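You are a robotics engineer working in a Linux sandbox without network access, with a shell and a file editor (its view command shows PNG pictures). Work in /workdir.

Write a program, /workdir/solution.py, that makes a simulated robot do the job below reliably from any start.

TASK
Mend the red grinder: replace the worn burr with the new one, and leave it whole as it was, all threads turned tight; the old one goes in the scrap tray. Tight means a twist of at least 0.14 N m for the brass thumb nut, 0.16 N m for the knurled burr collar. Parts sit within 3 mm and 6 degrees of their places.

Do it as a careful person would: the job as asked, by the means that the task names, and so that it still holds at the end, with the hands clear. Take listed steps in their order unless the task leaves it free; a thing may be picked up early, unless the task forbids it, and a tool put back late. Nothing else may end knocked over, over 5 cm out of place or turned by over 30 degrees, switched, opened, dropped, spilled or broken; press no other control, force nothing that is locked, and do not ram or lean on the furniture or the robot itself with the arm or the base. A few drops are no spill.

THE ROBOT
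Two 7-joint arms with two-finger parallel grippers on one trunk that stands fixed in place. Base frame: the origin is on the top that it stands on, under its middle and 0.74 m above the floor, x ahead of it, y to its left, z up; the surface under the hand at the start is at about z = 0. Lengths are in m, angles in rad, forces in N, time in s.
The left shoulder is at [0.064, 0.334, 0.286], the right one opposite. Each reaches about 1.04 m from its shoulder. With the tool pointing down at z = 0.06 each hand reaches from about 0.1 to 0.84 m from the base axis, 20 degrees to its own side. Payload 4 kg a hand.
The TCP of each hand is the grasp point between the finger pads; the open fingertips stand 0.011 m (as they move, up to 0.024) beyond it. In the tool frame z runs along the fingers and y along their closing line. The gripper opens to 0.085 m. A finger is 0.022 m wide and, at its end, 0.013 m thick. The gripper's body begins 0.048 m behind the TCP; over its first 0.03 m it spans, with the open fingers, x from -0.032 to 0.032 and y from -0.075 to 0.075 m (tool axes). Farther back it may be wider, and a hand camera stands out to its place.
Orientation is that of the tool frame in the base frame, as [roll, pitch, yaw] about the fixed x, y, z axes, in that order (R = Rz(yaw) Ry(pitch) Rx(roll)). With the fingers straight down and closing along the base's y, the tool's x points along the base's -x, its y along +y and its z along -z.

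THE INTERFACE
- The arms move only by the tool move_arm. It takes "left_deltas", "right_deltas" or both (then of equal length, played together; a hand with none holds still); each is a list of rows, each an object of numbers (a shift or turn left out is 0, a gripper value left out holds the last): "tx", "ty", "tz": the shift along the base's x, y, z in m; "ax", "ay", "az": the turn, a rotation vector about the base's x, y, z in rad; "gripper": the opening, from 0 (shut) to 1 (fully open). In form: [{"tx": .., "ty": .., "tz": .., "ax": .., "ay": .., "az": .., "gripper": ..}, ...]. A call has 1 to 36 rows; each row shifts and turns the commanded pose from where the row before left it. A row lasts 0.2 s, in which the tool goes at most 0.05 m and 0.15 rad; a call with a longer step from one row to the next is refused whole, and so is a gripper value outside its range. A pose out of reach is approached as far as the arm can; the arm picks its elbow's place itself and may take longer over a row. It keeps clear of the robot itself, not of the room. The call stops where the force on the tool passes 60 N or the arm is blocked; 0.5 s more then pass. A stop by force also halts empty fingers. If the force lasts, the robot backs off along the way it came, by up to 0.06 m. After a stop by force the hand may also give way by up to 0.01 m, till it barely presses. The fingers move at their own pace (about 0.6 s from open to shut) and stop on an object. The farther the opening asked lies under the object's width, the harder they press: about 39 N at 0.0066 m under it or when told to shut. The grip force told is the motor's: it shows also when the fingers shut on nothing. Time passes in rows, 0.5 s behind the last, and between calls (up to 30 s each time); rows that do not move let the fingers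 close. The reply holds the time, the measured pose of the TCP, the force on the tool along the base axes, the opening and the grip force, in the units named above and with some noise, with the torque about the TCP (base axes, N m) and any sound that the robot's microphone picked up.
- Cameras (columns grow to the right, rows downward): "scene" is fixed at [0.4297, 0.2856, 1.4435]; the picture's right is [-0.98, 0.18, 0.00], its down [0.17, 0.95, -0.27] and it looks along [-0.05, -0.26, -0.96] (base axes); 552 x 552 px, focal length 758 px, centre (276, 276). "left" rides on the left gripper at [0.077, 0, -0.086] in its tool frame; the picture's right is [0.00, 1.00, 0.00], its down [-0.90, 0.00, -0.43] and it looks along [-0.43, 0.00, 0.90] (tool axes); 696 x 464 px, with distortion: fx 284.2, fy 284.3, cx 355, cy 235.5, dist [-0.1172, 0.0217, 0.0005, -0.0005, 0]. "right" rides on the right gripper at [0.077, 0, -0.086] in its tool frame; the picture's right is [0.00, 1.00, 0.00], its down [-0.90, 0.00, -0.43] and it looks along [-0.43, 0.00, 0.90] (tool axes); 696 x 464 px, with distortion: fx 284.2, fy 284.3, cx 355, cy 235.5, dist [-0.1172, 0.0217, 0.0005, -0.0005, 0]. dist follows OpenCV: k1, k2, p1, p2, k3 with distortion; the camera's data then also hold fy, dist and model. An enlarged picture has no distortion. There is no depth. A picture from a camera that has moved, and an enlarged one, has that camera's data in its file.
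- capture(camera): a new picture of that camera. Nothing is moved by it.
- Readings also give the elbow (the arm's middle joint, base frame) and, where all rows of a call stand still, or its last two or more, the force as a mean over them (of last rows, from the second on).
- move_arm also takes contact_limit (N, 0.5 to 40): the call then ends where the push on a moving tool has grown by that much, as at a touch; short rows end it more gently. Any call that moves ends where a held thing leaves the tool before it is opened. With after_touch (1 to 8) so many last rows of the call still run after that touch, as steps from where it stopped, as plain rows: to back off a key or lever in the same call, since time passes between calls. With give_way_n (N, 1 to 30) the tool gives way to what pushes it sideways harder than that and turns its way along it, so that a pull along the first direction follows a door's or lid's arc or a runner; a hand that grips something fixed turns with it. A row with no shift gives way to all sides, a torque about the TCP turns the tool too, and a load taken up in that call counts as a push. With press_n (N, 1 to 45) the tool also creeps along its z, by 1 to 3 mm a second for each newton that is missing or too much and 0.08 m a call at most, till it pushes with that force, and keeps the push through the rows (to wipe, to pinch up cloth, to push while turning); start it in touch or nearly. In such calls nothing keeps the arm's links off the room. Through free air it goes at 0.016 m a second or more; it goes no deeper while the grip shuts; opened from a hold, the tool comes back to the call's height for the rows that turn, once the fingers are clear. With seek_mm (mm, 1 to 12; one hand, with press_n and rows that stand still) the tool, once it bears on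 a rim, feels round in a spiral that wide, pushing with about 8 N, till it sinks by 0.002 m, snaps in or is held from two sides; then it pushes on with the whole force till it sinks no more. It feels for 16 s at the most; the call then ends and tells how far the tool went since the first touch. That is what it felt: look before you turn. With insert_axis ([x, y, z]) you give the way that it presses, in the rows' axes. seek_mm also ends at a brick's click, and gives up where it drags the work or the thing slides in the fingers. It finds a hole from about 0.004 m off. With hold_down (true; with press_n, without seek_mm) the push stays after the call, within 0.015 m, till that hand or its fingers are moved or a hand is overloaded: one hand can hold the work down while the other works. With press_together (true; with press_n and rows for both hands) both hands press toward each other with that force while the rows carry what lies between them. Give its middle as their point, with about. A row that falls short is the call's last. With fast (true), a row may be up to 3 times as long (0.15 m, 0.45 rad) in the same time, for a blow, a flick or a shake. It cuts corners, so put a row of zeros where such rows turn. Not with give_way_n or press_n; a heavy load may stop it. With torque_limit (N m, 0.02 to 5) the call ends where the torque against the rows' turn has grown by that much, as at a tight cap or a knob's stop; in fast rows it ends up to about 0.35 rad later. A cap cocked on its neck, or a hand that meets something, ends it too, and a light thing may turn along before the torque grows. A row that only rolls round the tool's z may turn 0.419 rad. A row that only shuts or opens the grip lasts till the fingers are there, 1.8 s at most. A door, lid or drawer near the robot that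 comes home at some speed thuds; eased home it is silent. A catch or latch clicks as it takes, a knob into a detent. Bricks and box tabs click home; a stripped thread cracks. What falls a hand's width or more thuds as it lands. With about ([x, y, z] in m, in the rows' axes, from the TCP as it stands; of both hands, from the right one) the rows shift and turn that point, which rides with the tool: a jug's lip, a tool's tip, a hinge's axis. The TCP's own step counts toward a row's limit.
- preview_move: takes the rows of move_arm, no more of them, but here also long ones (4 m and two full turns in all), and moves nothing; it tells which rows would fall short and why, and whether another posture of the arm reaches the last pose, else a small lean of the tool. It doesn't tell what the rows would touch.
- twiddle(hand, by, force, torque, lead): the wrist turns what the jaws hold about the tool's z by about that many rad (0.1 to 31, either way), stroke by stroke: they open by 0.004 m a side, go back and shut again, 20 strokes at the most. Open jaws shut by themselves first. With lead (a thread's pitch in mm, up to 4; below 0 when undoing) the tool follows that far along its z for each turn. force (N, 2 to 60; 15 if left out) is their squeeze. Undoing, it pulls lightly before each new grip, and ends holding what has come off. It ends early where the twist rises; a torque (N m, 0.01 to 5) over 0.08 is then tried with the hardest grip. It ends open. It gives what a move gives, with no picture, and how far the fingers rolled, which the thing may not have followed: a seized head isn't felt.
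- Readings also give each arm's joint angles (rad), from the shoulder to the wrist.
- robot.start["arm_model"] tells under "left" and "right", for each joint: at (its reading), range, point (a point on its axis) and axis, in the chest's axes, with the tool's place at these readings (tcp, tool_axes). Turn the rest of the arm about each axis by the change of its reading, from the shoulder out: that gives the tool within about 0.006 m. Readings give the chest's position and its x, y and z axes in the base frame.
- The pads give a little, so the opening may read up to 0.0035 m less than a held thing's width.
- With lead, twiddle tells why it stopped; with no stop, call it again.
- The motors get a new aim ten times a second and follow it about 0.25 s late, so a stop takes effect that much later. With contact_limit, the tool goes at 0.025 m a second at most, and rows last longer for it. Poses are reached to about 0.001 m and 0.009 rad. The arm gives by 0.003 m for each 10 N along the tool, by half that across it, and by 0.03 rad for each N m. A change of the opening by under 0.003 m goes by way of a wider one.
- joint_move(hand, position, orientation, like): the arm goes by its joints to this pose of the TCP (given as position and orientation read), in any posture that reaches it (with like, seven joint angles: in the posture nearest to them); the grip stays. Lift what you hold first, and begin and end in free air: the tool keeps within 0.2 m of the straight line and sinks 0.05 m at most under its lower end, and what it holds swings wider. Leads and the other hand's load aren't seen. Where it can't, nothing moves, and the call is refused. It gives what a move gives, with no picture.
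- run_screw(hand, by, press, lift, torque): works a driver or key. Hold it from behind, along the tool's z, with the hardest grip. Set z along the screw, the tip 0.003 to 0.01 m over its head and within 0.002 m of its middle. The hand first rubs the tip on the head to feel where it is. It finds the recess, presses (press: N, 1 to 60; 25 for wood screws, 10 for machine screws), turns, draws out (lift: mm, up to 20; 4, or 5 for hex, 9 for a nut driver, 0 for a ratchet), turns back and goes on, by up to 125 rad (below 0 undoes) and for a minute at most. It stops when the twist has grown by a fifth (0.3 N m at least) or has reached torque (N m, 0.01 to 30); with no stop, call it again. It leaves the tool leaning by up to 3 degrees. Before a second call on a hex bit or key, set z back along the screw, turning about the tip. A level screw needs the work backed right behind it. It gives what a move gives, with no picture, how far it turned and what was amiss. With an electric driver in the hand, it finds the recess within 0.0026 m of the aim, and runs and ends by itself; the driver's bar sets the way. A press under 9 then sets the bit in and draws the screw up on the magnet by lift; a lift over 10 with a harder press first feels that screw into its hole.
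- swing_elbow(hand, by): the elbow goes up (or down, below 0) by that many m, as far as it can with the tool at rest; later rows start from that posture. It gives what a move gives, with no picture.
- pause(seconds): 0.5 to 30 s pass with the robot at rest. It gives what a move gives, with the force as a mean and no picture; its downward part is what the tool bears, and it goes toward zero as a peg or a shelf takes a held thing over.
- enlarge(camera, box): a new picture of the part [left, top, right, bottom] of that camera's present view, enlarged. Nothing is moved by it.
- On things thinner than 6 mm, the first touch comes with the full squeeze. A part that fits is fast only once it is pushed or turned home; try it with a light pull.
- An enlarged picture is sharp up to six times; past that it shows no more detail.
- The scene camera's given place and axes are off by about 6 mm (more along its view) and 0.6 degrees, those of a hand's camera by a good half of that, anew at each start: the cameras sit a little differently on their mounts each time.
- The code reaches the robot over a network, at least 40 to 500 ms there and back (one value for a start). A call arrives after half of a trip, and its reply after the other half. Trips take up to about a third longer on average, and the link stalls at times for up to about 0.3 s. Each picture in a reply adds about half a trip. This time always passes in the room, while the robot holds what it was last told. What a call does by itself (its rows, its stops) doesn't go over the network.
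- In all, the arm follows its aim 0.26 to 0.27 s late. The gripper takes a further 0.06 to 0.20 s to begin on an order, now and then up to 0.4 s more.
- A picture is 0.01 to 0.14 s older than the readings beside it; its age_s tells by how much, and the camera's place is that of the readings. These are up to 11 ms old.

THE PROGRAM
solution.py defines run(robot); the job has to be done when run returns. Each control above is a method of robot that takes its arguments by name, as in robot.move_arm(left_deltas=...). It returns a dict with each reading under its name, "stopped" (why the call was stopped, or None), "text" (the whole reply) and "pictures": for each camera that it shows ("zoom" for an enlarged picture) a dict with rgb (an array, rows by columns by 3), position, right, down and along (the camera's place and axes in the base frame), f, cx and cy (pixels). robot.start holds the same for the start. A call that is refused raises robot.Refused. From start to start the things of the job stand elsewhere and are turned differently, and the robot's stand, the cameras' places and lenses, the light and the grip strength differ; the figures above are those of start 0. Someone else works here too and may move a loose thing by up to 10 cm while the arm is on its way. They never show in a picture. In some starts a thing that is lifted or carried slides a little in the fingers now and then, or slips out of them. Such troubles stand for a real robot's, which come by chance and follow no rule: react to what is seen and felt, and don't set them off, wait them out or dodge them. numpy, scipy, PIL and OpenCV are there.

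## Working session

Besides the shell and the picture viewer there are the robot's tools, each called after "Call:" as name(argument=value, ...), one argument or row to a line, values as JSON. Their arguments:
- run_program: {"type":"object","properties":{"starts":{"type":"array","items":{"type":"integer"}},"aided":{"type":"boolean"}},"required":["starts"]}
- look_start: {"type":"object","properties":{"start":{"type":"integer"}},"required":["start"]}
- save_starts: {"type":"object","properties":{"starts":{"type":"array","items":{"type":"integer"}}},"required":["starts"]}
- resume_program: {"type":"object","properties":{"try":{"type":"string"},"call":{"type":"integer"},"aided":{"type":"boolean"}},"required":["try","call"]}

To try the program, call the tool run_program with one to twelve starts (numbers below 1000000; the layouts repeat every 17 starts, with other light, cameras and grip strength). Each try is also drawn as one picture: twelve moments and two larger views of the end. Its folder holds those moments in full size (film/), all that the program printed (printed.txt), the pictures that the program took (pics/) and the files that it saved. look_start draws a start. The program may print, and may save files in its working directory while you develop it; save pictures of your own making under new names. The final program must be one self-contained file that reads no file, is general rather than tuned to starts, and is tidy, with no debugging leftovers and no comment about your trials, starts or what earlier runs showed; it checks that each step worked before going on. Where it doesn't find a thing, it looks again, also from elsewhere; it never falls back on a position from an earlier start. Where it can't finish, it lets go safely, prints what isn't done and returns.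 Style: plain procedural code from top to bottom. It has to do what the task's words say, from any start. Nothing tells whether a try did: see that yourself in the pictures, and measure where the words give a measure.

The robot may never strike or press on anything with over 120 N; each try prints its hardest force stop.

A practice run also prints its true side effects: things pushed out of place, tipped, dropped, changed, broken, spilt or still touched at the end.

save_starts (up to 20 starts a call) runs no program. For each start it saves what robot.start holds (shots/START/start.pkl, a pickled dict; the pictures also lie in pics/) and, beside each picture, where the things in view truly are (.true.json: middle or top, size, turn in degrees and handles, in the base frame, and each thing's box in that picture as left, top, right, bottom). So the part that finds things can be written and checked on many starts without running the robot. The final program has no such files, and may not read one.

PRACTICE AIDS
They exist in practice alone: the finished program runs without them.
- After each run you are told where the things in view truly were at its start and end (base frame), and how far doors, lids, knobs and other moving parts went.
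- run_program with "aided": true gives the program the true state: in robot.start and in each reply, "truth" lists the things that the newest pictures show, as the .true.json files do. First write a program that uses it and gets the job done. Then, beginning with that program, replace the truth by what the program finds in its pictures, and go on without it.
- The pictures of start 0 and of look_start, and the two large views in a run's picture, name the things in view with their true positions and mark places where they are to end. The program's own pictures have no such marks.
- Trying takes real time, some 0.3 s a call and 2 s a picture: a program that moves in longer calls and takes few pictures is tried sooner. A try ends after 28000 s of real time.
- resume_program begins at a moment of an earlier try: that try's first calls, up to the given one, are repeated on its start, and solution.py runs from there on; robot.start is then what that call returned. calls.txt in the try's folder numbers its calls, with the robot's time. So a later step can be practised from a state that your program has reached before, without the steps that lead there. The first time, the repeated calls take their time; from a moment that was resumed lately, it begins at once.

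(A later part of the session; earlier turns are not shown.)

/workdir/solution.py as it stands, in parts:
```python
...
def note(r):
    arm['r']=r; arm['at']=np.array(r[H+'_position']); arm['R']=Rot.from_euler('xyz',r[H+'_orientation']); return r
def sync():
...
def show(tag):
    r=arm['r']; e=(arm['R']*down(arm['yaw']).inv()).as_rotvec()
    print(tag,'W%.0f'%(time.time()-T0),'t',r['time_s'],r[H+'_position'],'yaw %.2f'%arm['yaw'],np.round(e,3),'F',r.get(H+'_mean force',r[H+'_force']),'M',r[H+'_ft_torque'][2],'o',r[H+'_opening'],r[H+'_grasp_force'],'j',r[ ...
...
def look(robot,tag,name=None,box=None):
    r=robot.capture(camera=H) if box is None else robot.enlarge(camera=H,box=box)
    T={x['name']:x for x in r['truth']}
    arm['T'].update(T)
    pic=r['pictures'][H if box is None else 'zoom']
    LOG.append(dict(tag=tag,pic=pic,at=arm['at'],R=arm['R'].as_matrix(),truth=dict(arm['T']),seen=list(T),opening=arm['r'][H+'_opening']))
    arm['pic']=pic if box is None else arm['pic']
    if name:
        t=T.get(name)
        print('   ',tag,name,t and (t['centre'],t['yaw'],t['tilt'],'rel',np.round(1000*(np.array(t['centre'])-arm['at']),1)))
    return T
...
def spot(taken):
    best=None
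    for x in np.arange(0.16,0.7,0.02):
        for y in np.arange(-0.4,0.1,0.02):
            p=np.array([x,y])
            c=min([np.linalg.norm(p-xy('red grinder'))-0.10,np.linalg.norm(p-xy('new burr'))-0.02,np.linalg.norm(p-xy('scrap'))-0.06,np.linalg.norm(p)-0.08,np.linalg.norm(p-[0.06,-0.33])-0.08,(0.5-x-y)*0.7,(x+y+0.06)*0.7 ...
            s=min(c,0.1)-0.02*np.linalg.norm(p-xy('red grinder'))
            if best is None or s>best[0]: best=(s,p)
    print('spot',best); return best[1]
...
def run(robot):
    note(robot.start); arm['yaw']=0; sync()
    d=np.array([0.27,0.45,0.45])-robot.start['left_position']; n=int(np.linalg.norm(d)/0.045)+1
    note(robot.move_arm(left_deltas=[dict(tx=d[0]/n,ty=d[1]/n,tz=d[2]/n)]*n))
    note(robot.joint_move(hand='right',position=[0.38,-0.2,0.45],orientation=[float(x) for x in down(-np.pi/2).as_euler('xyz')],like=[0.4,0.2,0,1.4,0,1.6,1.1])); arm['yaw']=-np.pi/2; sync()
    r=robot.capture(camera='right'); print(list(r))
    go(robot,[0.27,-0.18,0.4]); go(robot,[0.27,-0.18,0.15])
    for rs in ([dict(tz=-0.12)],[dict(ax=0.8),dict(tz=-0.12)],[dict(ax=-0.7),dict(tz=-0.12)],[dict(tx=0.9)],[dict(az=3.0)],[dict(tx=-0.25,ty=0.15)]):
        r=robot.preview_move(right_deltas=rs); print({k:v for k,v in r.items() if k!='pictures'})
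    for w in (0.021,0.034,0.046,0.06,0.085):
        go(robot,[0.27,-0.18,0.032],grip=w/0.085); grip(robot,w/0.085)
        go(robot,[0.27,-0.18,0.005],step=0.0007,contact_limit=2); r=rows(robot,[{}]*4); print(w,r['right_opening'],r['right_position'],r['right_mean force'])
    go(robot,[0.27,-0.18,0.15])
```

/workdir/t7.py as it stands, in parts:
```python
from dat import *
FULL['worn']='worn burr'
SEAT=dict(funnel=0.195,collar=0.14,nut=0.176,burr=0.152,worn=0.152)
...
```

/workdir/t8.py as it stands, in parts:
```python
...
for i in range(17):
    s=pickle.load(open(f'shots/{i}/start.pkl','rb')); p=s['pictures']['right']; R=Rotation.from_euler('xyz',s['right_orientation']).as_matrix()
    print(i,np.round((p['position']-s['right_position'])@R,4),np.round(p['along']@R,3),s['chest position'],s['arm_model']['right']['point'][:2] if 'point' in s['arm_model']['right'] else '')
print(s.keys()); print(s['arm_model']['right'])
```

```bash
cd /workdir && sed "s/'truth'.*//" runs/012_start0/printed.txt | cut -c1-420 | head -9
```

```text
['stopped', 'text', 'taken', 
{'stopped': None, 'text': 'every row is in reach', 'every row is in reach': '', 
{'stopped': None, 'text': 'right hand would fall short: row 2 (row 2: joint 4 at its end (1 is at the shoulder); short by 0.119 m and 0.0 rad; no clear posture reaches the last pose from here; it does with the tool turned by [0.0, 0.175, 0.192] rad about the base axes)', 'right hand would fall short': 'row 2 (row 2: joint 4 at its end (1 is at the shoulder); short by 0.119 m and 0.0 rad; no clear posture reaches the 
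{'stopped': None, 'text': 'every row is in reach', 'every row is in reach': '', 
{'stopped': None, 'text': 'right hand would fall short: row 1 (row 1: joint 4 at its end (1 is at the shoulder); short by 0.41 m and 0.0 rad; no clear posture reaches the last pose from here)', 'right hand would fall short': 'row 1 (row 1: joint 4 at its end (1 is at the shoulder); short by 0.41 m and 0.0 rad; no clear posture reaches the last pose from here)', 
{'stopped': None, 'text': 'every row is in reach', 'every row is in reach': '', 
{'stopped': None, 'text': "right hand would fall short: row 1 (row 1: the arm would meet the robot's body; short by 0.017 m and 0.0 rad; no clear posture reaches the last pose from here; it does with the tool turned by [0.367, 0.367, 0.0] rad about the base axes)", 'right hand would fall short': "row 1 (row 1: the arm would meet the robot's body; short by 0.017 m and 0.0 rad; no clear posture reaches the last pose fr
0.021 0.0204 [0.2691, -0.1803, 0.0243] [-0.16, -0.14, 0.12]
0.034 0.0338 [0.2704, -0.1799, 0.0232] [-0.04, -0.09, 0.07]
```

```bash
cd /workdir && cat > main.py <<'E'
"""Replace the worn burr of the red grinder.

The right hand does the work and its camera does the looking. Every part is a solid of
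revolution, found by laying its outline over the edges of a picture.

A body is (name, foot, axis): a part, the middle of its underside, and the way to its top.
A pose is (x, y, z, yaw, lean) of the hand; lean turns it about the closing line, camera up.
"""
import cv2
import numpy as np
from scipy.spatial.transform import Rotation


class Slipped(Exception):
    """The held part has left the fingers."""


class Stuck(Exception):
    """The job can't go on."""


def describe(profile, rims, lying=(), waist=(0, 0), seat=0, entry=0, pitch=0, turns=0):
    """A part, from its measures in mm.

    profile: (radius, height) corners of half its section; rims: which corners are sharp;
    lying: (tilt in degrees, height of the middle) of the ways it rests on its side;
    waist: the heights between which it is gripped; seat: height of its foot when fitted;
    entry: height of its foot where it first meets the grinder; pitch, turns: its thread.
    """
    inside = np.zeros((800, 280), np.uint8)
    cv2.fillPoly(inside, [np.round(np.array(profile) * 4).astype(np.int32)], 1)
    profile = np.array(profile) / 1000
    return dict(profile=profile, rims=rims, inside=cv2.erode(inside, np.ones((5, 5), np.uint8)) > 0,
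                radius=profile[:, 0].max(), height=profile[:, 1].max(), lying=lying,
                waist=np.array(waist) / 1000, seat=seat / 1000, entry=entry / 1000,
                lead=pitch / 1000 / (2 * np.pi), thread=turns * 2 * np.pi)


BURR = describe([(5.6, 0), (17, 0), (17, 6.5), (10, 24), (4.3, 24), (4.3, 1.3)], [0, 1, 3, 4],
                lying=[(115, 14)], waist=(3, 4), seat=152, entry=186)
PARTS = {
    'grinder': describe([(0, 130), (39.8, 130), (39.8, 140), (23, 140), (23, 149), (20.9, 152), (4, 152),
                         (4, 174), (3, 174), (3, 185), (2.4, 186), (0, 186)], [2, 3, 5, 10]),
    'worn burr': BURR,
    'new burr': BURR,
    'nut': describe([(3, 0), (7, 0), (7, 3), (10.3, 3), (10.3, 13), (9, 15), (0, 15), (0, 12), (3, 12)],
                    [0, 1, 3, 5], lying=[(90, 10.4)], waist=(7, 9), seat=176, entry=186, pitch=1, turns=6),
    'collar': describe([(23.5, 0), (29, 0), (30, 1.5), (30, 64.5), (29, 66), (22.5, 66), (19, 56), (14, 33),
                        (23.5, 13)], [0, 1, 4, 5], lying=[(90, 30)], waist=(21, 45), seat=140, entry=153,
                       pitch=1.5, turns=2),
    'funnel': describe([(16.9, 0), (19, 0), (20.6, 4), (20.6, 11), (25, 11), (30, 27), (30, 56), (27.7, 56),
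                        (27.7, 28), (16.5, 9)], [0, 1, 4, 6, 7], lying=[(90, 30), (73, 29)], waist=(36, 38),
                       seat=195, entry=206),
}
GRINDER_TOP, GRINDER_BASE = 0.140, 0.014
BASE_SIZE, BASE_AHEAD = np.array([0.187, 0.120]), 0.032
TRAY_SIZE, TRAY_RIM, TRAY_FLOOR = np.array([0.130, 0.100]), 0.028, 0.004
TIGHT, TIGHT_ENOUGH = 0.30, 0.22  # N m: the twist aimed at, and the least if the fingers slide first

UP = np.array([0.0, 0.0, 1.0])
FULL_OPENING = 0.085
HIGH = 0.33  # the hand passes over everything at this height
YAW_LOW, YAW_EASY, YAW_HIGH = -4.65, -2.4, -0.55  # the wrist's range, for the hand pointing down
YAWS = np.linspace(-4.2, -0.6, 13)
LEANS = np.radians([48, -38])
HOME = np.array([0.38, -0.2, 0.45, -np.pi / 2, 0])
HOME_POSTURE = [0.4, 0.2, 0, 1.4, 0, 1.6, 1.1]
LEFT_REST = np.array([0.27, 0.45, 0.45])
CELL = 0.0025
CELLS = np.dstack(np.meshgrid(np.arange(-0.15, 0.9, CELL), np.arange(-0.8, 0.55, CELL), [0.0], indexing='ij'))

# How far a fit may stray from its guess: shifts along, then turns about x, y, z.
STANDING = np.array([0.003, 0.003, 0.0005, 0.003, 0.003, 0.01])
RESTING = np.array([0.003, 0.003, 0.0005, 0.03, 0.03, 0.3])
PROPPED = np.array([0.005, 0.005, 0.006, 0.3, 0.3, 0.3])
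SLIDING = np.array([0.0007, 0.0007, 0.004, 0.04, 0.04, 0.01])
MOUNTING = np.array([0.004, 0.004, 0.006, 0.006, 0.006, 0.006])
FOUND = 0.5  # the share of an outline that must lie on edges

arm = {}     # the robot, its last reply, the pose it is aimed at and what it holds
camera = {}  # the hand camera's lens and its place on the hand
world = {}   # the bodies, the tray, the grinder's heading and a map of the table


# ---------------------------------------------------------------- geometry

def unit(vector):
    return vector / np.maximum(np.linalg.norm(vector, axis=-1, keepdims=True), 1e-9)


def level(angle):
    """The level direction at this angle from x."""
    return np.array([np.cos(angle), np.sin(angle), 0])


def apart(a, b):
    """Distance seen from above."""
    return np.linalg.norm(a[..., :2] - b[..., :2], axis=-1)


def grid(reach, step, heights=(0,)):
    """Shifts that fill a disc, at each of the heights."""
    line = np.arange(-round(reach / step), round(reach / step) + 1) * step
    return np.array([(x, y, z) for x in line for y in line if np.hypot(x, y) < reach * 1.02 for z in heights])


def within(points, centre, angle, size):
    """Which points lie over a rectangle."""
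    sides = np.column_stack([level(angle), level(angle + np.pi / 2)])
    return (np.abs((points - centre) @ sides) < size / 2).all(-1)


def middle(body):
    name, foot, axis = body
    return foot + axis * PARTS[name]['height'] / 2


def tilt(body):
    return np.arccos(np.clip(body[2][2], -1, 1))


def span(body):
    """The heights of a body's lowest and highest point."""
    name, foot, axis = body
    radii, heights = PARTS[name]['profile'].T
    centres, sag = foot[2] + heights * axis[2], radii * np.hypot(*axis[:2])
    return (centres - sag).min(), (centres + sag).max()


def girth(body):
    """The radius of a body seen from above."""
    part = PARTS[body[0]]
    return np.hypot(part['radius'], part['height'] / 2 * np.sin(tilt(body)))


def rest_poses(name, point):
    """The ways in which a part can rest on a level surface at this point."""
    part = PARTS[name]
    poses = [(UP, part['height'] / 2), (-UP, part['height'] / 2)]
    for degrees, height in part['lying']:
        poses += [(np.sin(np.radians(degrees)) * level(heading) + np.cos(np.radians(degrees)) * UP, height / 1000)
                  for heading in np.arange(0, 2 * np.pi, 0.0027 / part['radius'])]
    return [[(name, point + height * UP - axis * part['height'] / 2, axis)] for axis, height in poses]


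def attitude(poses):
    return Rotation.from_euler('yz', np.stack([poses[..., 4] + np.pi, poses[..., 3]], -1))


def raised(pose, by):
    return pose + [0, 0, by, 0, 0]


def fingertip(opening):
    """How far the fingertips stand beyond the TCP."""
    return np.interp(opening, [0.021, 0.034, 0.047, 0.061, 0.085], [0.0243, 0.0232, 0.0217, 0.0187, 0.0107])


# ---------------------------------------------------------------- pictures

def project(picture, points):
    seen = (points - picture['eye']) @ picture['axes']
    plane = seen[..., :2] / np.maximum(seen[..., 2:], 1e-3)
    if 'dist' in picture:
        square = np.minimum((plane ** 2).sum(-1, keepdims=True), 9)
        plane = plane * (1 + picture['dist'][0] * square + picture['dist'][1] * square ** 2)
    return plane * picture['f'] + [picture['cx'], picture['cy']]


def pixel_size(picture, points):
    return (points - picture['eye']) @ picture['axes'][:, 2] / picture['f']


def sample(image, pixels):
    pixels = pixels.astype(np.float32)
    return cv2.remap(image, pixels[..., 0], pixels[..., 1], cv2.INTER_LINEAR)


def given_axes(picture):
    return np.column_stack([picture['right'], picture['down'], picture['along']])


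def placed(picture, mount):
    """The picture with the places of the hand and of the camera, which sits off by mount."""
    axes = given_axes(picture)
    position, tool = picture['position'] - camera['bias'], axes @ camera['axes'].T
    return dict(picture, eye=position + axes @ mount[:3], axes=axes @ Rotation.from_rotvec(mount[3:]).as_matrix(),
                tcp=position - tool @ camera['offset'], tool=tool)


def develop(picture):
    """Add the slopes of the picture and the directions of its edges, as doubled angles."""
    image = cv2.GaussianBlur(picture['rgb'].astype(np.float32), (0, 0), 1.3)
    gx, gy = cv2.Sobel(image, -1, 1, 0, scale=0.125), cv2.Sobel(image, -1, 0, 1, scale=0.125)
    grain = max(2.2 * np.median(np.hypot(gx, gy).max(2)), 0.35)
    edges = cv2.Canny((gx * 100).astype(np.int16), (gy * 100).astype(np.int16), 100 * grain, 160 * grain,
                      L2gradient=True) > 0
    ways = unit(np.dstack([(gx * gx - gy * gy).sum(2), (2 * gx * gy).sum(2)])) * edges[..., None]
    return dict(placed(picture, camera['mount']), gx=gx, gy=gy, grain=grain, ways=ways.astype(np.float32),
                opening=arm['reply']['right_opening'])


def capture():
    return develop(arm['robot'].capture(camera='right')['pictures']['right'])


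def zoom(point, radius):
    """An enlarged picture of the ball about this point."""
    view = dict(camera['lens'], eye=arm['at'] + arm['tool'].apply(camera['offset']),
                axes=arm['tool'].as_matrix() @ camera['axes'])
    size = np.array(view['rgb'].shape[1::-1])
    half = np.clip(1.1 * radius / pixel_size(view, point), size[1] / 12, size[1] / 2)
    centre = np.clip(project(view, point), half, size - half)
    box = [int(corner) for corner in (*(centre - half), *(centre + half))]
    return develop(arm['robot'].enlarge(camera='right', box=box)['pictures']['zoom'])


def in_view(picture, points):
    """Which points are in the picture and not behind the gripper."""
    pixels = project(picture, points)
    seen = ((pixels > 2) & (pixels < np.array(picture['rgb'].shape[1::-1]) - 3)).all(-1)
    eye = (picture['eye'] - picture['tcp']) @ picture['tool']
    rays = (points - picture['eye']) @ picture['tool']
    for plane in (0.013, 0, -0.013):
        part = (eye[0] - plane) / np.maximum(-rays[..., 0], 1e-6)
        out = np.abs(eye[1] + part * rays[..., 1]) - picture['opening'] / 2
        depth = eye[2] + part * rays[..., 2]
        finger = ((depth < fingertip(picture['opening']) + 0.002) & (out > -0.001)
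                  & (out < 0.016 + np.maximum(0, 0.005 - depth)))
        seen &= ~((part < 1) & (finger | (depth < -0.028)))
    return seen


# ---------------------------------------------------------------- fitting outlines to edges

def hidden(points, eye, bodies):
    """Which points have one of the bodies between them and the eye."""
    rays = points[:, None] + unit(eye - points)[:, None] * np.arange(0.001, 0.13, 0.0012)[:, None]
    blocked = np.zeros(len(points), bool)
    for name, foot, axis in bodies:
        height = (rays - foot) @ axis
        radius = np.sqrt(np.abs(((rays - foot) ** 2).sum(-1) - height ** 2))
        row, column = np.clip(height * 4000 + 0.5, 0, 799), np.clip(radius * 4000 + 0.5, 0, 279)
        blocked |= (PARTS[name]['inside'][row.astype(int), column.astype(int)] & (height > 0)).any(1)
    return blocked


def outline(picture, bodies, others=()):
    """Points and tangents along the rims and the contour of the bodies, as far as they show."""
    points, tangents = [], []
    for name, foot, axis in bodies:
        part = PARTS[name]
        step = 0.001 + part['radius'] / 25
        eye_height = (picture['eye'] - foot) @ axis
        toward = picture['eye'] - foot - eye_height * axis
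        eye_radius, toward = np.linalg.norm(toward), unit(toward)
        across = np.cross(axis, toward)
        faces = np.roll(part['profile'], -1, 0) - part['profile']
        for i, (radius, height) in enumerate(part['profile']):
            angles = np.linspace(0, 2 * np.pi, int(2 * np.pi * radius / step), endpoint=False)
            below, above = [rise * (eye_radius * np.cos(angles) - radius) > flare * (eye_height - height)
                            for flare, rise in (faces[i - 1], faces[i])]
            convex = faces[i - 1, 0] * faces[i, 1] > faces[i - 1, 1] * faces[i, 0]
            angles = angles[below | above if i in part['rims'] else (below ^ above) & convex][:, None]
            points.append(foot + height * axis + radius * (np.cos(angles) * toward + np.sin(angles) * across))
            tangents.append(np.cos(angles) * across - np.sin(angles) * toward)
            flare, rise = faces[i]
            grazing = (radius + flare / rise * (eye_height - height)) / eye_radius if rise > step else 1
            for side in (-1, 1) if abs(grazing) < 1 else ():
                out = grazing * toward + side * np.sqrt(1 - grazing ** 2) * across
                line, count = rise * axis + flare * out, int(rise / step)
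                points.append(foot + height * axis + radius * out + np.outer((np.arange(count) + 0.5) / count, line))
                tangents.append(np.tile(unit(line), (count, 1)))
    points, tangents = np.vstack(points), np.vstack(tangents)
    seen = in_view(picture, points) & ~hidden(points, picture['eye'], [*bodies, *others])
    return points[seen], tangents[seen]


def normals(picture, points, tangents):
    return unit(project(picture, points + 1e-4 * tangents) - project(picture, points))[:, ::-1] * [1, -1]


def spread(picture, point, tolerance):
    """The directions of the edges, widened by a tolerance in metres at this point."""
    width = max(1.0, tolerance / pixel_size(picture, point))
    field = cv2.GaussianBlur(picture['ways'], (0, 0), width) * (2.5 * width)
    return (field / np.maximum(np.linalg.norm(field, axis=2, keepdims=True), 1)).astype(np.float32)


def support(picture, field, points, tangents, shifts):
    """For each shift, the share of the outline that runs along edges."""
    x, y = normals(picture, points, tangents).T
    ways = np.column_stack([x * x - y * y, 2 * x * y])
    return (sample(field, project(picture, points + shifts[:, None])) * ways).sum(2).mean(1)


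def trace(picture, points, tangents, reach):
    """The outline's points that have an edge within reach, with that edge's pixel and normal."""
    pixels, normal = project(picture, points), normals(picture, points, tangents)
    reach = max(2.5, reach / pixel_size(picture, points[0]))
    steps = np.linspace(-reach, reach, 41)
    lines = pixels[:, None] + normal[:, None] * steps[:, None]
    gx, gy = sample(picture['gx'], lines), sample(picture['gy'], lines)
    x, y = normal.T[..., None, None]
    across, along = np.linalg.norm(gx * x + gy * y, axis=2), np.linalg.norm(gy * x - gx * y, axis=2)
    peaks = (across >= np.roll(across, 1, 1)) & (across >= np.roll(across, -1, 1))
    peaks &= (across > 1.5 * picture['grain']) & (across > 2 * along) & (np.abs(steps) < reach)
    merit = peaks * np.sqrt(across) * np.exp(-1.5 * (steps / reach) ** 2)
    found = merit.max(1) > 0
    return points[found], (pixels + normal * steps[merit.argmax(1)][:, None])[found], normal[found]


def misses(picture, points, pixels, normal):
    """How far, in metres, the points lie from their edges."""
    return ((project(picture, points) - pixels) * normal).sum(1) * pixel_size(picture, points)


def adjust(misses_of, unknowns, slack, rounds=6):
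    """Robust least squares, with each unknown expected within its slack of zero."""
    for _ in range(rounds):
        miss = misses_of(unknowns)
        slope = np.column_stack([(misses_of(unknowns + 1e-5 * one) - miss) / 1e-5 for one in np.eye(len(slack))])
        weight = 1 / (1 + (miss / 0.0003) ** 2) / 0.0008 ** 2
        unknowns = unknowns - np.linalg.solve(slope.T @ (weight[:, None] * slope) + np.diag(slack ** -2),
                                              slope.T @ (weight * miss) + unknowns / slack ** 2)
    return unknowns


def refine(picture, bodies, others, slack, reach):
    """Shift and turn the bodies, as one, until their outline lies on the edges."""
    pivot, motion, moved = middle(bodies[0]), np.zeros(6), bodies

    def carried(arms, by):
        return Rotation.from_rotvec(by[3:]).apply(arms) + pivot + by[:3]

    for reach in (reach, 0.6 * reach, 0.0006):
        points, tangents = outline(picture, moved, others)
        if len(points) < 20:
            break
        points, pixels, normal = trace(picture, points, tangents, reach)
        if len(points) < 10:
            break
        arms = Rotation.from_rotvec(-motion[3:]).apply(points - pivot - motion[:3])
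        motion = adjust(lambda by: misses(picture, carried(arms, by), pixels, normal), motion, slack)
        moved = [(name, carried(foot - pivot, motion), Rotation.from_rotvec(motion[3:]).apply(axis))
                 for name, foot, axis in bodies]
    return moved


def locate(picture, guesses, others, slack, reach, heights=(0,)):
    """Fit each guess (a list of bodies) within reach of its place; give the best and its score."""
    step = np.clip(reach / 10, 0.001, 0.003)
    shifts, point = grid(reach, step, heights), middle(guesses[0][0])
    field, rough = spread(picture, point, 0.55 * step), []
    for bodies in guesses:
        points, tangents = outline(picture, bodies, others)
        if len(points) >= 20:
            thin = 1 + len(points) // 150
            scores = support(picture, field, points[::thin], tangents[::thin], shifts)
            shifted = [(name, foot + shifts[scores.argmax()], axis) for name, foot, axis in bodies]
            rough.append(((scores.max() - 0.25) * len(points), shifted))
    field, fine = spread(picture, point, 0.0004), [(-np.inf, guesses[0], 0.0)]
    for _, bodies in sorted(rough, key=lambda entry: -entry[0])[:6]:
        bodies = refine(picture, bodies, others, slack, max(step, 0.0012))
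        points, tangents = outline(picture, bodies, others)
        if len(points) >= 20:
            score = support(picture, field, points, tangents, np.zeros((1, 3)))[0]
            fine.append(((score - 0.25) * len(points), bodies, score))
    return max(fine, key=lambda entry: entry[0])[1:]


# ---------------------------------------------------------------- colours and the table from above

def tints(rgb):
    """Brightness, redness and yellowness on a log scale, so that light only adds to them."""
    red, green, blue = np.moveaxis(np.log(rgb + 3.0), -1, 0)
    return np.stack([(red + green + blue) / 3, red - green, green - blue], -1).astype(np.float32)


def overhead(picture, height):
    """The tints at this height over each cell, measured from the table's, and which cells show."""
    points = CELLS + height * UP
    seen = in_view(picture, points)
    tint = sample(tints(cv2.GaussianBlur(picture['rgb'].astype(np.float32), (0, 0), 1)), project(picture, points))
    table = seen & world['table']
    table_tint = np.median(tint[table if table.any() else seen], 0)
    world.setdefault('tint', table_tint)
    return tint - table_tint, seen


def right_colour(picture, body):
    """Tell brass, rust and the grey metals apart."""
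    points = outline(picture, [body])[0]
    inner = project(picture, (points + points.mean(0)) / 2)[None]
    _, red, yellow = np.median(tints(sample(picture['rgb'], inner)[0]), 0) - world['tint']
    if body[0] == 'nut':
        return yellow > 0.35
    return red > 0.35 if body[0] == 'worn burr' else red < 0.35


def disc(radius):
    size = 2 * int(radius / CELL) + 1
    return cv2.getStructuringElement(cv2.MORPH_ELLIPSE, (size, size))


def morph(mask, operation, radius):
    return cv2.morphologyEx(mask.astype(np.uint8), operation, disc(radius)) > 0


def patches(mask, least_area):
    """The connected parts of a mask, largest first."""
    _, labels, stats, _ = cv2.connectedComponentsWithStats(mask.astype(np.uint8))
    areas = stats[:, cv2.CC_STAT_AREA] * CELL ** 2
    return [labels == i for i in np.argsort(-areas) if i and areas[i] > least_area]


def texture(tint):
    """For each cell the strength of an edge there, its direction, and whether it is bare table."""
    gx, gy = [cv2.Sobel(tint[..., 0], -1, *order, scale=0.125) for order in ((1, 0), (0, 1))]
    strength = np.clip((np.hypot(gx, gy) - 0.012) / 0.03, 0, 1)
    bare = (np.abs(cv2.blur(tint[..., 2] - tint[..., 1], (3, 3))) < 0.04) & (strength < 0.5) & (tint[..., 0] > -0.7)
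    return strength, strength[..., None] * unit(np.dstack([gx * gx - gy * gy, 2 * gx * gy])), bare


def bare_table(picture):
    tint, seen = overhead(picture, 0)
    bare = morph(seen & texture(tint)[2], cv2.MORPH_OPEN, 0.012)
    return np.any([np.zeros_like(bare), *patches(bare, 0.03)], axis=0)


def likely_places(picture, name):
    """Points of the table with something of this part's size on them, the likeliest first."""
    radius = 1.25 * PARTS[name]['radius'] + 0.004
    tint, seen = overhead(picture, PARTS[name]['height'] / 2)
    strength, ways, bare = texture(tint)
    inner = disc(radius).astype(np.float32)
    ring = disc(radius + 0.02).astype(np.float32)
    ring -= np.pad(inner, (len(ring) - len(inner)) // 2)

    def mean(image, window):
        return cv2.filter2D(image.astype(np.float32), -1, window / window.sum())

    curved = mean(strength * seen, inner) - np.linalg.norm(mean(ways * seen[..., None], inner), axis=2)
    merit = np.sqrt(np.maximum(curved, 0)) * mean(bare & seen, ring) ** 2 * seen
    merit = cv2.GaussianBlur(merit * morph(world['table'], cv2.MORPH_DILATE, 0.03), (0, 0), 0.15 * radius / CELL)
    peaks = (merit == cv2.dilate(merit, disc(radius))) & (merit > 0.08)
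    return CELLS[peaks][np.argsort(-merit[peaks])]


def see_tray(picture):
    """Note the yellow tray's place, if the picture shows it whole."""
    tint, seen = overhead(picture, TRAY_RIM)
    for patch in patches(seen & (tint[..., 2] > 0.6) & (tint[..., 1] < 0.7), 0.006):
        centre, size, degrees = cv2.minAreaRect(CELLS[patch][:, :2].astype(np.float32))
        if (np.abs(np.sort(size)[::-1] - TRAY_SIZE) < 0.015).all():
            world['tray'] = (np.r_[centre, 0], np.radians(degrees + 90 * (size[1] > size[0])))
            return True
    return False


# ---------------------------------------------------------------- what stands where

def grinder_axis():
    return world['bodies']['grinder'][1]


def base_middle():
    return grinder_axis() + BASE_AHEAD * level(world['heading'])


def on_axis(body):
    return apart(body[1], grinder_axis()) < 0.006 and body[1][2] > 0.13 and tilt(body) < 0.3


def stack():
    """The grinder and the parts that are on it."""
    return [body for name, body in world['bodies'].items() if name == 'grinder' or on_axis(body)]


def stack_top():
    return max(span(body)[1] for body in stack())


def in_tray(point):
    return 'tray' in world and within(point, *world['tray'], TRAY_SIZE)


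def floor_at(point):
    """The point of the table, the tray or the grinder's base under this one."""
    on_base = within(point, base_middle(), world['heading'], BASE_SIZE)
    return np.r_[point[:2], GRINDER_BASE if on_base else TRAY_FLOOR if in_tray(point) else 0]


def obstacles(without=None):
    """Everything in the hand's way, as upright cylinders: x, y, radius, top."""
    found = [(*middle(body)[:2], girth(body), span(body)[1])
             for name, body in world['bodies'].items() if name not in ('grinder', without)]
    if 'heading' in world:
        ahead, beside = level(world['heading']), level(world['heading'] + np.pi / 2)
        spindle_top = PARTS['grinder']['height']
        pieces = [(0, 0, 0.004, spindle_top), (0, 0, 0.023, BURR['seat']), (0.07, 0, 0.02, 0.11)]
        pieces += [(a, b, 0.03, GRINDER_TOP) for a in (-0.02, 0.02) for b in (-0.022, 0.022)]
        pieces += [(a, b, 0.03, GRINDER_BASE) for a in np.linspace(-0.032, 0.096, 5) for b in (-0.03, 0.03)]
        found += [(*(grinder_axis() + a * ahead + b * beside)[:2], radius, top) for a, b, radius, top in pieces]
    if 'tray' in world:
        centre, angle = world['tray']
        long, short = TRAY_SIZE[0] / 2 * level(angle), TRAY_SIZE[1] / 2 * level(angle + np.pi / 2)
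        found += [(*(centre + side * a + along * b)[:2], 0.003, TRAY_RIM) for a, b in ((long, short), (short, long))
                  for side in (-1, 1) for along in np.linspace(-1, 1, 9)]
    return np.array(found + world['clutter']).reshape(-1, 4)


def hand_shape(poses, opening):
    """The hand and what it holds at each pose, as upright cylinders: x, y, radius, bottom."""
    balls = [(0, 0, -0.09, 0.045), (0.083, 0, -0.098, 0.022), (0.05, 0, -0.1, 0.02), (-0.04, 0, -0.105, 0.025)]
    balls += [(0, 0, z, 0.05) for z in (-0.16, -0.22, -0.28, -0.33)]
    for side in (-1, 1):
        balls += [(0, side * (opening / 2 + 0.005), fingertip(opening) - 0.009, 0.009),
                  (0, side * (opening / 2 + 0.016), -0.025, 0.02),
                  (0, side * 0.052, -0.06, 0.025), (0.06, side * 0.03, -0.145, 0.028)]
    balls = np.array(balls)
    shapes = []
    for pose, tool in zip(poses, attitude(poses).as_matrix()):
        centres = pose[:3] + balls[:, :3] @ tool.T
        shapes.append(np.column_stack([centres[:, :2], balls[:, 3], centres[:, 2] - balls[:, 3]]))
        if arm['held']:
            body = held_body(pose[:3], tool)
            shapes[-1] = np.vstack([shapes[-1], (*middle(body)[:2], girth(body), span(body)[0])])
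    return np.array(shapes)


def gaps(poses, opening, without=None):
    """Sideways and upward gaps, for each pose, piece of the hand and obstacle."""
    hand, things = hand_shape(poses, opening)[:, :, None].astype(np.float32), obstacles(without).astype(np.float32)
    return apart(hand, things) - hand[..., 2] - things[:, 2], hand[..., 3] - things[:, 3]


def crowding(poses, opening, without=None):
    """For each pose, how hemmed in the hand is, and its narrowest gap."""
    room = np.maximum(*gaps(poses, opening, without)).min(2, initial=1)
    return np.linalg.norm(np.maximum(0.03 - room, 0), axis=1), room.min(1)


# ---------------------------------------------------------------- moving the arm

def note(reply):
    arm.update(reply=reply, at=np.array(reply['right_position']),
               tool=Rotation.from_euler('xyz', reply['right_orientation']))


def aim(position, tool):
    """Record where the arm is aimed. The last joint tells which whole turn the yaw is in."""
    closing, fingers = tool.apply([[0, 1, 0], [0, 0, 1]])
    yaw = np.arctan2(-closing[0], closing[1])
    yaw += 2 * np.pi * round((arm['reply']['right_joint angles'][6] - 2.2 - yaw) / (2 * np.pi))
    arm.update(aim=np.r_[position, yaw, np.arctan2(-fingers @ level(yaw), -fingers[2])], aim_tool=tool)


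def row(shift=(0, 0, 0), turn=(0, 0, 0)):
    return dict(zip(('tx', 'ty', 'tz', 'ax', 'ay', 'az'), map(float, (*shift, *turn))))


def send(rows, **options):
    """Play rows; true if they ran to their end and the hand arrived."""
    note(arm['robot'].move_arm(right_deltas=rows, **options))
    position, tool = arm['aim'][:3], arm['aim_tool']
    for one in rows:
        position = position + [one.get(key, 0) for key in ('tx', 'ty', 'tz')]
        tool = Rotation.from_rotvec([one.get(key, 0) for key in ('ax', 'ay', 'az')]) * tool
    arrived = (not arm['reply']['stopped'] and 'press_n' not in options
               and np.linalg.norm(position - arm['at']) < 0.015 and (tool * arm['tool'].inv()).magnitude() < 0.15)
    aim(*((position, tool) if arrived else (arm['at'], arm['tool'])))
    if arm['held'] and arm['reply']['right_opening'] < PARTS[arm['held'][0]]['radius']:
        world['lost'], arm['held'] = arm['at'], None
        raise Slipped
    return arrived


def rows_through(poses, step, turn_step=0.14):
    rows, last, last_tool = [], arm['aim'], arm['aim_tool']
    for pose in poses:
        count = 1 + int(max(np.linalg.norm((pose - last)[:3]) / step, np.linalg.norm((pose - last)[3:]) / turn_step))
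        for between in np.linspace(last, pose, count + 1)[1:]:
            tool = attitude(between)
            turn = (tool * last_tool.inv()).as_rotvec()
            pieces = 1 + int(np.linalg.norm(turn) / (1.05 * turn_step))
            rows += [row((between - last)[:3] / pieces, turn / pieces)] * pieces
            last, last_tool = between, tool
    return rows


def move(*poses, step=0.045, **options):
    rows = rows_through(poses, step)
    return all(send(rows[i:i + 36], **options) for i in range(0, len(rows), 36))


def feel(pose, step=0.005, limit=6):
    """Go to a pose slowly; false if the hand touched something first."""
    return move(pose, step=step, contact_limit=limit)


def settle(pose):
    """Take out what the friction in the joints leaves of the way."""
    for _ in range(4):
        error = pose[:3] - arm['at']
        if np.linalg.norm(error[:2]) < 0.0006 and abs(error[2]) < 0.001 or np.linalg.norm(error) > 0.015:
            return
        send([row(0.7 * error), {}])


def set_opening(opening):
    send([dict(gripper=float(min(opening / FULL_OPENING, 1))), {}])


def reachable(pose):
    over = np.r_[pose[:2], max(pose[2], 0.2), pose[3:]]
    rows = rows_through([np.r_[arm['aim'][:2], max(arm['aim'][2], 0.2), arm['aim'][3:]], over, pose], 0.2, 0.6)
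    return 'fall short' not in arm['robot'].preview_move(right_deltas=rows)['text']


def go_home():
    """Rise, and bring the arm into a posture that leaves the wrist free to roll both ways."""
    if arm['aim'][2] < HIGH + 0.02:
        move(raised(arm['aim'], HIGH + 0.04 - arm['aim'][2]))
    try:
        note(arm['robot'].joint_move(hand='right', position=HOME[:3].tolist(), like=HOME_POSTURE,
                                     orientation=attitude(HOME).as_euler('xyz').tolist()))
        aim(arm['at'], arm['tool'])
    except arm['robot'].Refused:
        move(HOME)


def travel(pose, without=None):
    """Go to a pose, no higher than it takes to pass over everything; false if it is out of reach."""
    for attempt in range(2):
        start, opening = arm['aim'], arm['reply']['right_opening']
        count = 2 + int(max(apart(pose, start) / 0.035, np.linalg.norm((pose - start)[3:]) / 0.135))
        path = np.linspace(start, pose, count)
        if apart(pose, start) > 0.015 or np.linalg.norm((pose - start)[3:]) > 0.15:
            sideways, upward = gaps(path, opening)
            rise = np.where(sideways < 0.02, 0.015 - upward, 0).max((1, 2), initial=0)
            rise = np.maximum(rise, 0.075 - hand_shape(path, opening)[..., 3].min(1))
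            ramps = path[:, 2] + rise - 0.04 * np.abs(np.arange(count) - np.arange(count)[:, None])
            path[:, 2] = ramps.max(1)
        narrow = crowding(pose[None], opening, without)[1][0] < 0.008
        if move(*path) and feel(pose) if narrow else move(*path, pose):
            return True
        if not attempt:
            go_home()
    return False


def go(pose, without=None):
    if not travel(pose, without):
        raise Stuck(f'the hand could not get to {np.round(pose[:3], 2)}')


# ---------------------------------------------------------------- finding things

def viewpoints(near):
    """Poses high over the table from which all of it can be seen, the nearest first."""
    spots = CELLS[::80, ::80][world['table'][::80, ::80]]
    spots = spots[(np.abs(apart(spots, arm['shoulder']) - 0.47) < 0.25) & (np.linalg.norm(spots, axis=1) > 0.2)]
    spots = [near, near, *spots[np.argsort(apart(spots, near))]]
    return [np.r_[spot[:2], HIGH + 0.03, (-3.9, -0.9)[i % 2], 0] for i, spot in enumerate(spots)]


def put_stack_at(point):
    for name, foot, axis in stack():
        world['bodies'][name] = (name, np.r_[point[:2], foot[2]], axis)


def see_axis(reach):
    """Measure the grinder's axis from where the hand is; true if it was within reach."""
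    picture = zoom(grinder_axis() + (GRINDER_TOP + stack_top()) / 2 * UP, 0.05 + reach)
    held = [held_body(picture['tcp'], picture['tool'])] if arm['held'] else []
    bodies, score = locate(picture, [stack()], held, STANDING if camera['mount'].any() else MOUNTING, reach)
    if score > 0.4:
        put_stack_at(bodies[0][1])
    return score > 0.4


def find_grinder():
    """Look over the table for red things until one of them is the grinder."""
    for pose in [HOME, *viewpoints(HOME[:3])[2:]]:
        if not travel(np.r_[pose[:2], HOME[2], pose[3:]]):
            continue
        tint, seen = overhead(capture(), 0.11)
        red = morph(seen & (tint[..., 1] > 0.45) & (tint[..., 2] < 0.4), cv2.MORPH_CLOSE, 0.04)
        for patch in patches(red, 0.001)[:3]:
            put_stack_at(CELLS[patch].mean(0))
            if see_axis(0.06):
                return
    raise Stuck('the grinder was not found')


def over_grinder(height, yaw):
    """Bring the hand over the grinder, and measure where its axis is now."""
    for _ in range(3):
        go(np.r_[grinder_axis()[:2], height, yaw, 0])
        if not see_axis(0.01):
            find_grinder()
        elif apart(arm['at'], grinder_axis()) < 0.006:
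            return
    raise Stuck('the grinder does not show clearly')


def calibrate():
    """Find how the camera sits on the hand, from several views of the grinder; give wide pictures."""
    views, pictures, places, readings = [], [], [], []
    for yaw, height, aside in ((-0.8, 0.38, 0), (-0.8, 0.285, 0), (-2.3, 0.31, 0.04), (-3.9, 0.36, 0.05),
                               (-3.9, 0.285, 0)):
        go(np.r_[(grinder_axis() + aside * level(yaw))[:2], height, yaw, 0])
        send([{}])
        picture = zoom(grinder_axis() + 0.22 * UP, 0.06)
        bodies, score = locate(picture, [stack()], [], MOUNTING, 0.012, np.arange(-0.009, 0.01, 0.003))
        if score < 0.4:
            return None
        points, pixels, normal = trace(picture, *outline(picture, bodies), 0.0006)
        upright = Rotation.align_vectors(UP, bodies[0][2])[0]
        views.append((picture, upright.apply(points - bodies[0][1]), pixels, normal))
        places.append(np.hstack([arm['tool'].as_matrix(), np.eye(3)[:, :2]]))
        readings.append(picture['position'] - arm['at'])
        if height > 0.3:
            pictures.append(capture())
    fit = np.linalg.lstsq(np.vstack(places), np.concatenate(readings), rcond=None)[0]
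    camera.update(offset=fit[:3], bias=np.r_[fit[3:], 0])

    def misses_of(unknowns):
        foot = grinder_axis() + np.r_[unknowns[6:], 0]
        return np.concatenate([misses(placed(picture, unknowns[:6]), foot + points, pixels, normal)
                               for picture, points, pixels, normal in views])

    fit = adjust(misses_of, np.zeros(8), np.r_[MOUNTING, 0.01, 0.01], rounds=25)
    if np.median(np.abs(misses_of(fit))) > 0.0003:
        return None
    camera['mount'] = fit[:6]
    put_stack_at(grinder_axis() + np.r_[fit[6:], 0])
    return pictures


def map_table(pictures):
    """Note the table, the grinder's heading, and as clutter all else that stands on the table."""
    table = np.any([bare_table(picture) for picture in pictures], axis=0)
    covered = cv2.distanceTransform((~table).astype(np.uint8), cv2.DIST_L2, 3).clip(0, 0.015 / CELL)
    near = apart(CELLS, grinder_axis()) < 0.15
    world['heading'] = max(np.radians(np.arange(0, 360, 3)), key=lambda heading: covered[near][
        within(CELLS[near], grinder_axis() + BASE_AHEAD * level(heading), heading, BASE_SIZE)].sum())
    hull = np.zeros(table.shape, np.uint8)
    cv2.fillConvexPoly(hull, cv2.convexHull(cv2.findNonZero(table.astype(np.uint8))), 1)
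    known = within(CELLS, base_middle(), world['heading'], BASE_SIZE + 0.06)
    known |= within(CELLS, *world['tray'], TRAY_SIZE + 0.05) | (apart(CELLS, world['bodies']['new burr'][1]) < 0.045)
    world['table'] = table | known & (hull > 0)
    clutter = morph(morph(hull, cv2.MORPH_ERODE, 0.02) & ~world['table'], cv2.MORPH_OPEN, 0.005)
    fringe = CELLS[clutter & ~morph(clutter, cv2.MORPH_ERODE, 0.003)]
    world['clutter'] = [(x, y, 0.005, 0.28) for x, y in np.unique(np.round(fringe[:, :2] / 0.015), axis=0) * 0.015]


def find_tray(near):
    for pose in viewpoints(near):
        if travel(pose) and see_tray(capture()):
            return
    raise Stuck('the scrap tray was not found')


def examine(name, point, reach):
    """Look closely from where the hand is; give the part if it rests within reach of the point."""
    part = PARTS[name]
    picture = zoom(point + part['height'] / 2 * UP, reach + np.hypot(part['radius'], part['height'] / 2))
    others = [body for body in world['bodies'].values() if body[0] != name and apart(body[1], point) < 0.15]
    (body,), score = locate(picture, rest_poses(name, point), others, RESTING, reach)
    if 0.3 < score < 0.6:
        near = np.r_[middle(body)[:2], point[2]]
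        (propped,), better = locate(picture, rest_poses(name, near), others, PROPPED, 0.012, (-0.007, 0, 0.007))
        if better > score + 0.1:
            body, score = propped, better
    taken = any(np.linalg.norm(middle(body) - middle(other)) < 0.012 for other in others)
    return body if score > FOUND and not taken and right_colour(picture, body) else None


def examine_axis(name):
    """Look from over the grinder; give the part if it is on the axis."""
    part = PARTS[name]
    guess = (name, grinder_axis() + part['seat'] * UP, UP)
    picture = zoom(middle(guess) + 0.015 * UP, part['radius'] + 0.025)
    others = [body for body in stack() if body[0] != name]
    (body,), score = locate(picture, [[guess]], others, SLIDING, 0.002, np.arange(-0.002, 0.036, 0.001))
    return body if score > FOUND and right_colour(picture, body) else None


def search(name, near):
    """Look all over the table, in the tray and on the grinder for a part."""
    reach = 0.012 + PARTS[name]['radius']
    for i, pose in enumerate(viewpoints(near)):
        if not travel(pose):
            continue
        picture = capture()
        see_tray(picture)
        places = [point for point in likely_places(picture, name)
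                  if all(apart(point, middle(body)) > girth(body) for body in world['bodies'].values())][:4]
        places = [(floor_at(point) if 'heading' in world else point, reach) for point in places]
        if i % 2 and 'heading' in world:
            places += [(world['tray'][0] + TRAY_FLOOR * UP, 0.06), (grinder_axis() + GRINDER_TOP * UP, 0.05),
                       (floor_at(grinder_axis() + 0.085 * level(world['heading'])), 0.06)]
        for point, radius in places:
            body = in_view(picture, point[None])[0] and examine(name, point, radius)
            if body:
                return body
    raise Stuck(f'the {name} was not found')


def find(name):
    """Look for a part where it was last, then everywhere; note and give its body."""
    last = world['bodies'].get(name)
    if last and on_axis(last):
        over_grinder(stack_top() + 0.045, np.clip(arm['aim'][3], YAW_LOW, YAW_HIGH))
        body = examine_axis(name)
    elif last:
        pose = upright_grips(last)[0]
        floor = floor_at(last[1]) if span(last)[0] < 0.1 else np.r_[last[1][:2], GRINDER_TOP]
        body = (travel(np.r_[pose[:2], floor[2] + 0.13, pose[3:]])
                and examine(name, np.r_[middle(last)[:2], floor[2]], 0.02))
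    else:
        set_opening(FULL_OPENING)
        body = None
        if apart(world['lost'], grinder_axis()) < 0.08:
            go(np.r_[grinder_axis()[:2], HIGH, arm['aim'][3], 0])
            body = examine_axis(name)
    world['bodies'].pop(name, None)
    world['bodies'][name] = body or search(name, middle(last) if last else world['lost'])
    return world['bodies'][name]


def survey():
    """Find the grinder, the tray and the new burr, calibrate the camera and map the table."""
    pictures = [capture()]
    for _ in range(3):
        find_grinder()
        more = calibrate()
        if more:
            break
    else:
        raise Stuck('the camera could not be calibrated on the grinder')
    left_side = np.array([0.3, 0.08, HOME[2], HOME[3], 0])
    go(left_side)
    pictures += [*more, capture()]
    world['table'] = morph(np.any([bare_table(picture) for picture in pictures], axis=0), cv2.MORPH_CLOSE, 0.03)
    if not any(see_tray(picture) for picture in pictures[::-1]):
        find_tray(left_side)
    places = likely_places(pictures[-1], 'new burr')[:2]
    burr = next(filter(None, (examine('new burr', point, 0.025) for point in places)), None)
    world['bodies']['new burr'] = burr or search('new burr', HOME)
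    map_table(pictures)


# ---------------------------------------------------------------- gripping and setting down

def held_body(position, tool):
    name, foot, axis = arm['held']
    return name, position + tool @ foot, tool @ axis


def hold(body, position, tool):
    name, foot, axis = body
    arm['held'] = (name, (foot - position) @ tool, axis @ tool)
    world['bodies'].pop(name, None)


def see_held():
    """Measure how the part sits in the fingers; give its body, or None if it sits askew."""
    guess = held_body(arm['at'], arm['tool'].as_matrix())
    part = PARTS[guess[0]]
    picture = zoom(guess[1] + 0.8 * part['height'] * UP, part['radius'] + 0.015)
    (body,), score = locate(picture, [[guess]], stack(), SLIDING, 0.003, np.arange(-0.012, 0.008, 0.001))
    if score < FOUND or tilt(body) > 0.07:
        return None
    hold(body, picture['tcp'], picture['tool'])
    return body


def wide_enough(name):
    return min(2 * PARTS[name]['radius'] + 0.02, FULL_OPENING)


def tips_below(width, lean):
    """How far the lowest corner of the fingers is under the TCP."""
    return fingertip(width) * np.cos(lean) + 0.011 * abs(np.sin(lean))


def grip_pose(body, yaw, lean=0.0):
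    """The pose that has the part's waist between the pads and the fingertips off the floor."""
    name, foot, axis = body
    pose = np.array([0, 0, 0, yaw, lean])
    fingers = attitude(pose).apply(UP)
    low, high = PARTS[name]['waist']
    pose[:3] = foot + (high if axis @ fingers < 0 else low) * axis - 0.01 * fingers
    spare = 0.002 if lean or name == 'nut' else 0.0004
    pose[2] = max(pose[2], span(body)[0] + spare + tips_below(2 * PARTS[name]['radius'], lean))
    return pose


def least_crowded(poses, name):
    """The poses in order of the room they leave the hand, and the narrowest gap of each."""
    poses = np.array(poses)
    cost, gap = crowding(poses, wide_enough(name), without=name)
    order = np.argsort(cost + 0.002 * np.abs(poses[:, 3] - YAW_EASY))
    return poses[order], gap[order]


def yaws_along(heading):
    """The yaws within the wrist's range at which the hand leans along a heading."""
    yaw = (heading - YAW_LOW) % (2 * np.pi) + YAW_LOW
    return [yaw] if yaw < YAW_HIGH + 0.2 else []


def is_lying(body):
    return abs(body[2][2]) < 0.8


def upright_grips(body):
    """Poses that grip a body from straight above, the best first."""
    heading = np.arctan2(body[2][1], body[2][0])
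    yaws = yaws_along(heading) + yaws_along(heading + np.pi) if is_lying(body) else YAWS
    return least_crowded([grip_pose(body, yaw) for yaw in yaws], body[0])[0]


def close_on(name, pose):
    """Come down round a part and shut the fingers; true if they are as far apart as it is wide."""
    if feel(pose):
        settle(pose)
    elif arm['at'][2] > pose[2] + 0.004:
        return False
    set_opening(0)
    return abs(arm['reply']['right_opening'] - 2 * PARTS[name]['radius']) < 0.005


def back_off(name):
    set_opening(wide_enough(name))
    move(raised(arm['aim'], 0.06))


def pick(body, pose):
    """Take a loose part at this pose, after a last look from close by; true if it is held."""
    name = body[0]
    set_opening(wide_enough(name))
    go(raised(pose, span(body)[1] - span(body)[0] + 0.02), without=name)
    picture = zoom(middle(body), girth(body) + 0.02)
    (body,), score = locate(picture, [[body]], [], RESTING, 0.008)
    if score < 0.4:
        return False
    pose = grip_pose(body, *pose[3:])
    move(np.r_[pose[:2], arm['aim'][2], pose[3:]])
    if not close_on(name, pose):
        back_off(name)
        return False
    hold(body, arm['at'], arm['tool'].as_matrix())
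    move(raised(arm['aim'], 0.02), step=0.01)
    return True


def placing(point, yaw, lean=0.0):
    """The pose at which the held part, or else the fingers, just touch a floor at this point."""
    pose = np.array([0, 0, 0, yaw, lean])
    body = held_body(pose[:3], attitude(pose).as_matrix())
    pose[:2] = point[:2] - middle(body)[:2]
    pose[2] = point[2] + max(-span(body)[0], tips_below(2 * PARTS[body[0]]['radius'], lean))
    return pose


def let_go():
    body = held_body(arm['at'], arm['tool'].as_matrix())
    arm['held'], world['bodies'][body[0]] = None, body
    back_off(body[0])


def set_down(pose):
    go(raised(pose, 0.02))
    feel(raised(pose, -0.006), step=0.002, limit=3)
    let_go()


def free_spot(leans=(0.0,)):
    """A point of bare table near the hand, and a yaw, with room for the held part at these leans."""
    name = arm['held'][0]
    inland = cv2.distanceTransform(world['table'].astype(np.uint8), cv2.DIST_L2, 3)[::8, ::8] * CELL
    spots, inland = CELLS[::8, ::8][inland > 0.05], inland[inland > 0.05]
    things = obstacles()
    room = np.minimum((apart(spots[:, None], things) - things[:, 2]).min(1), inland - 0.02) - PARTS[name]['radius']
    strain = np.maximum(np.abs(apart(spots, arm['shoulder']) - 0.42) - 0.18, 0)
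    strain += np.maximum(0.2 - np.linalg.norm(spots, axis=1), 0)
    merit = np.minimum(room, 0.07) - strain - 0.1 * apart(spots, grinder_axis())
    best = np.argsort(-merit)[:60]
    choices = [(spots[i], yaw) for i in best for yaw in YAWS]
    cost = 0.002 * np.abs(np.tile(YAWS, len(best)) - YAW_EASY) - np.repeat(merit[best], len(YAWS))
    for lean in leans:
        cost += crowding(np.array([placing(spot, yaw, lean) for spot, yaw in choices]), wide_enough(name))[0]
    refused = []
    for i in np.argsort(cost):
        spot, yaw = choices[i]
        if all(apart(spot, other) > 0.05 or abs(yaw - turn) > 0.5 for other, turn in refused):
            if all(reachable(placing(spot, yaw, lean)) for lean in leans):
                return spot, yaw
            refused.append((spot, yaw))
    raise Stuck(f'there is no room to set the {name} down')


def park():
    set_down(placing(*free_spot()))


def turn_up(body):
    """Bring a fallen part one step nearer to standing on the table.

    Taken with the hand leaning toward its top and set down with the opposite lean, it makes
    a quarter turn. Where the hand has no room to lean, the part is first moved into the open.
    """
    name, _, axis = body
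    heading = np.arctan2(axis[1], axis[0])
    if is_lying(body):
        ways = [(yaw, lean) for lean in LEANS for yaw in yaws_along(heading + np.pi * (lean < 0))]
    else:
        ways = [(yaw, lean) for lean in LEANS for yaw in YAWS if axis[2] < 0]
    poses, room = least_crowded([grip_pose(body, *way) for way in ways], name) if ways else ([], [])
    pose = next((pose for pose, gap in zip(poses, room) if gap > -0.002 and reachable(pose)), None)
    if pose is None:
        if pick(body, upright_grips(body)[0]):
            set_down(placing(*free_spot(LEANS)))
    elif pick(body, pose):
        lean = np.clip(pose[4] - np.sign(pose[4]) * tilt(body), LEANS[1], LEANS[0])
        set_down(placing(*free_spot(LEANS), lean))


def scrap():
    """Set the held burr down in the tray."""
    for _ in range(4):
        centre, angle = world['tray']
        yaws = yaws_along(angle + np.pi / 2) + yaws_along(angle - np.pi / 2)
        pose = least_crowded([placing(centre + TRAY_FLOOR * UP, yaw) for yaw in yaws], 'worn burr')[0][0]
        go(raised(pose, 0.16))
        if not see_tray(capture()):
            find_tray(centre)
        elif apart(world['tray'][0], centre) < 0.015:
            return set_down(pose)
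    raise Stuck('the scrap tray does not stay in one place')


# ---------------------------------------------------------------- taking off and fitting

def turn_rows(name, step, count):
    """Rows that roll the hand and follow the part's thread; a step above zero undoes it."""
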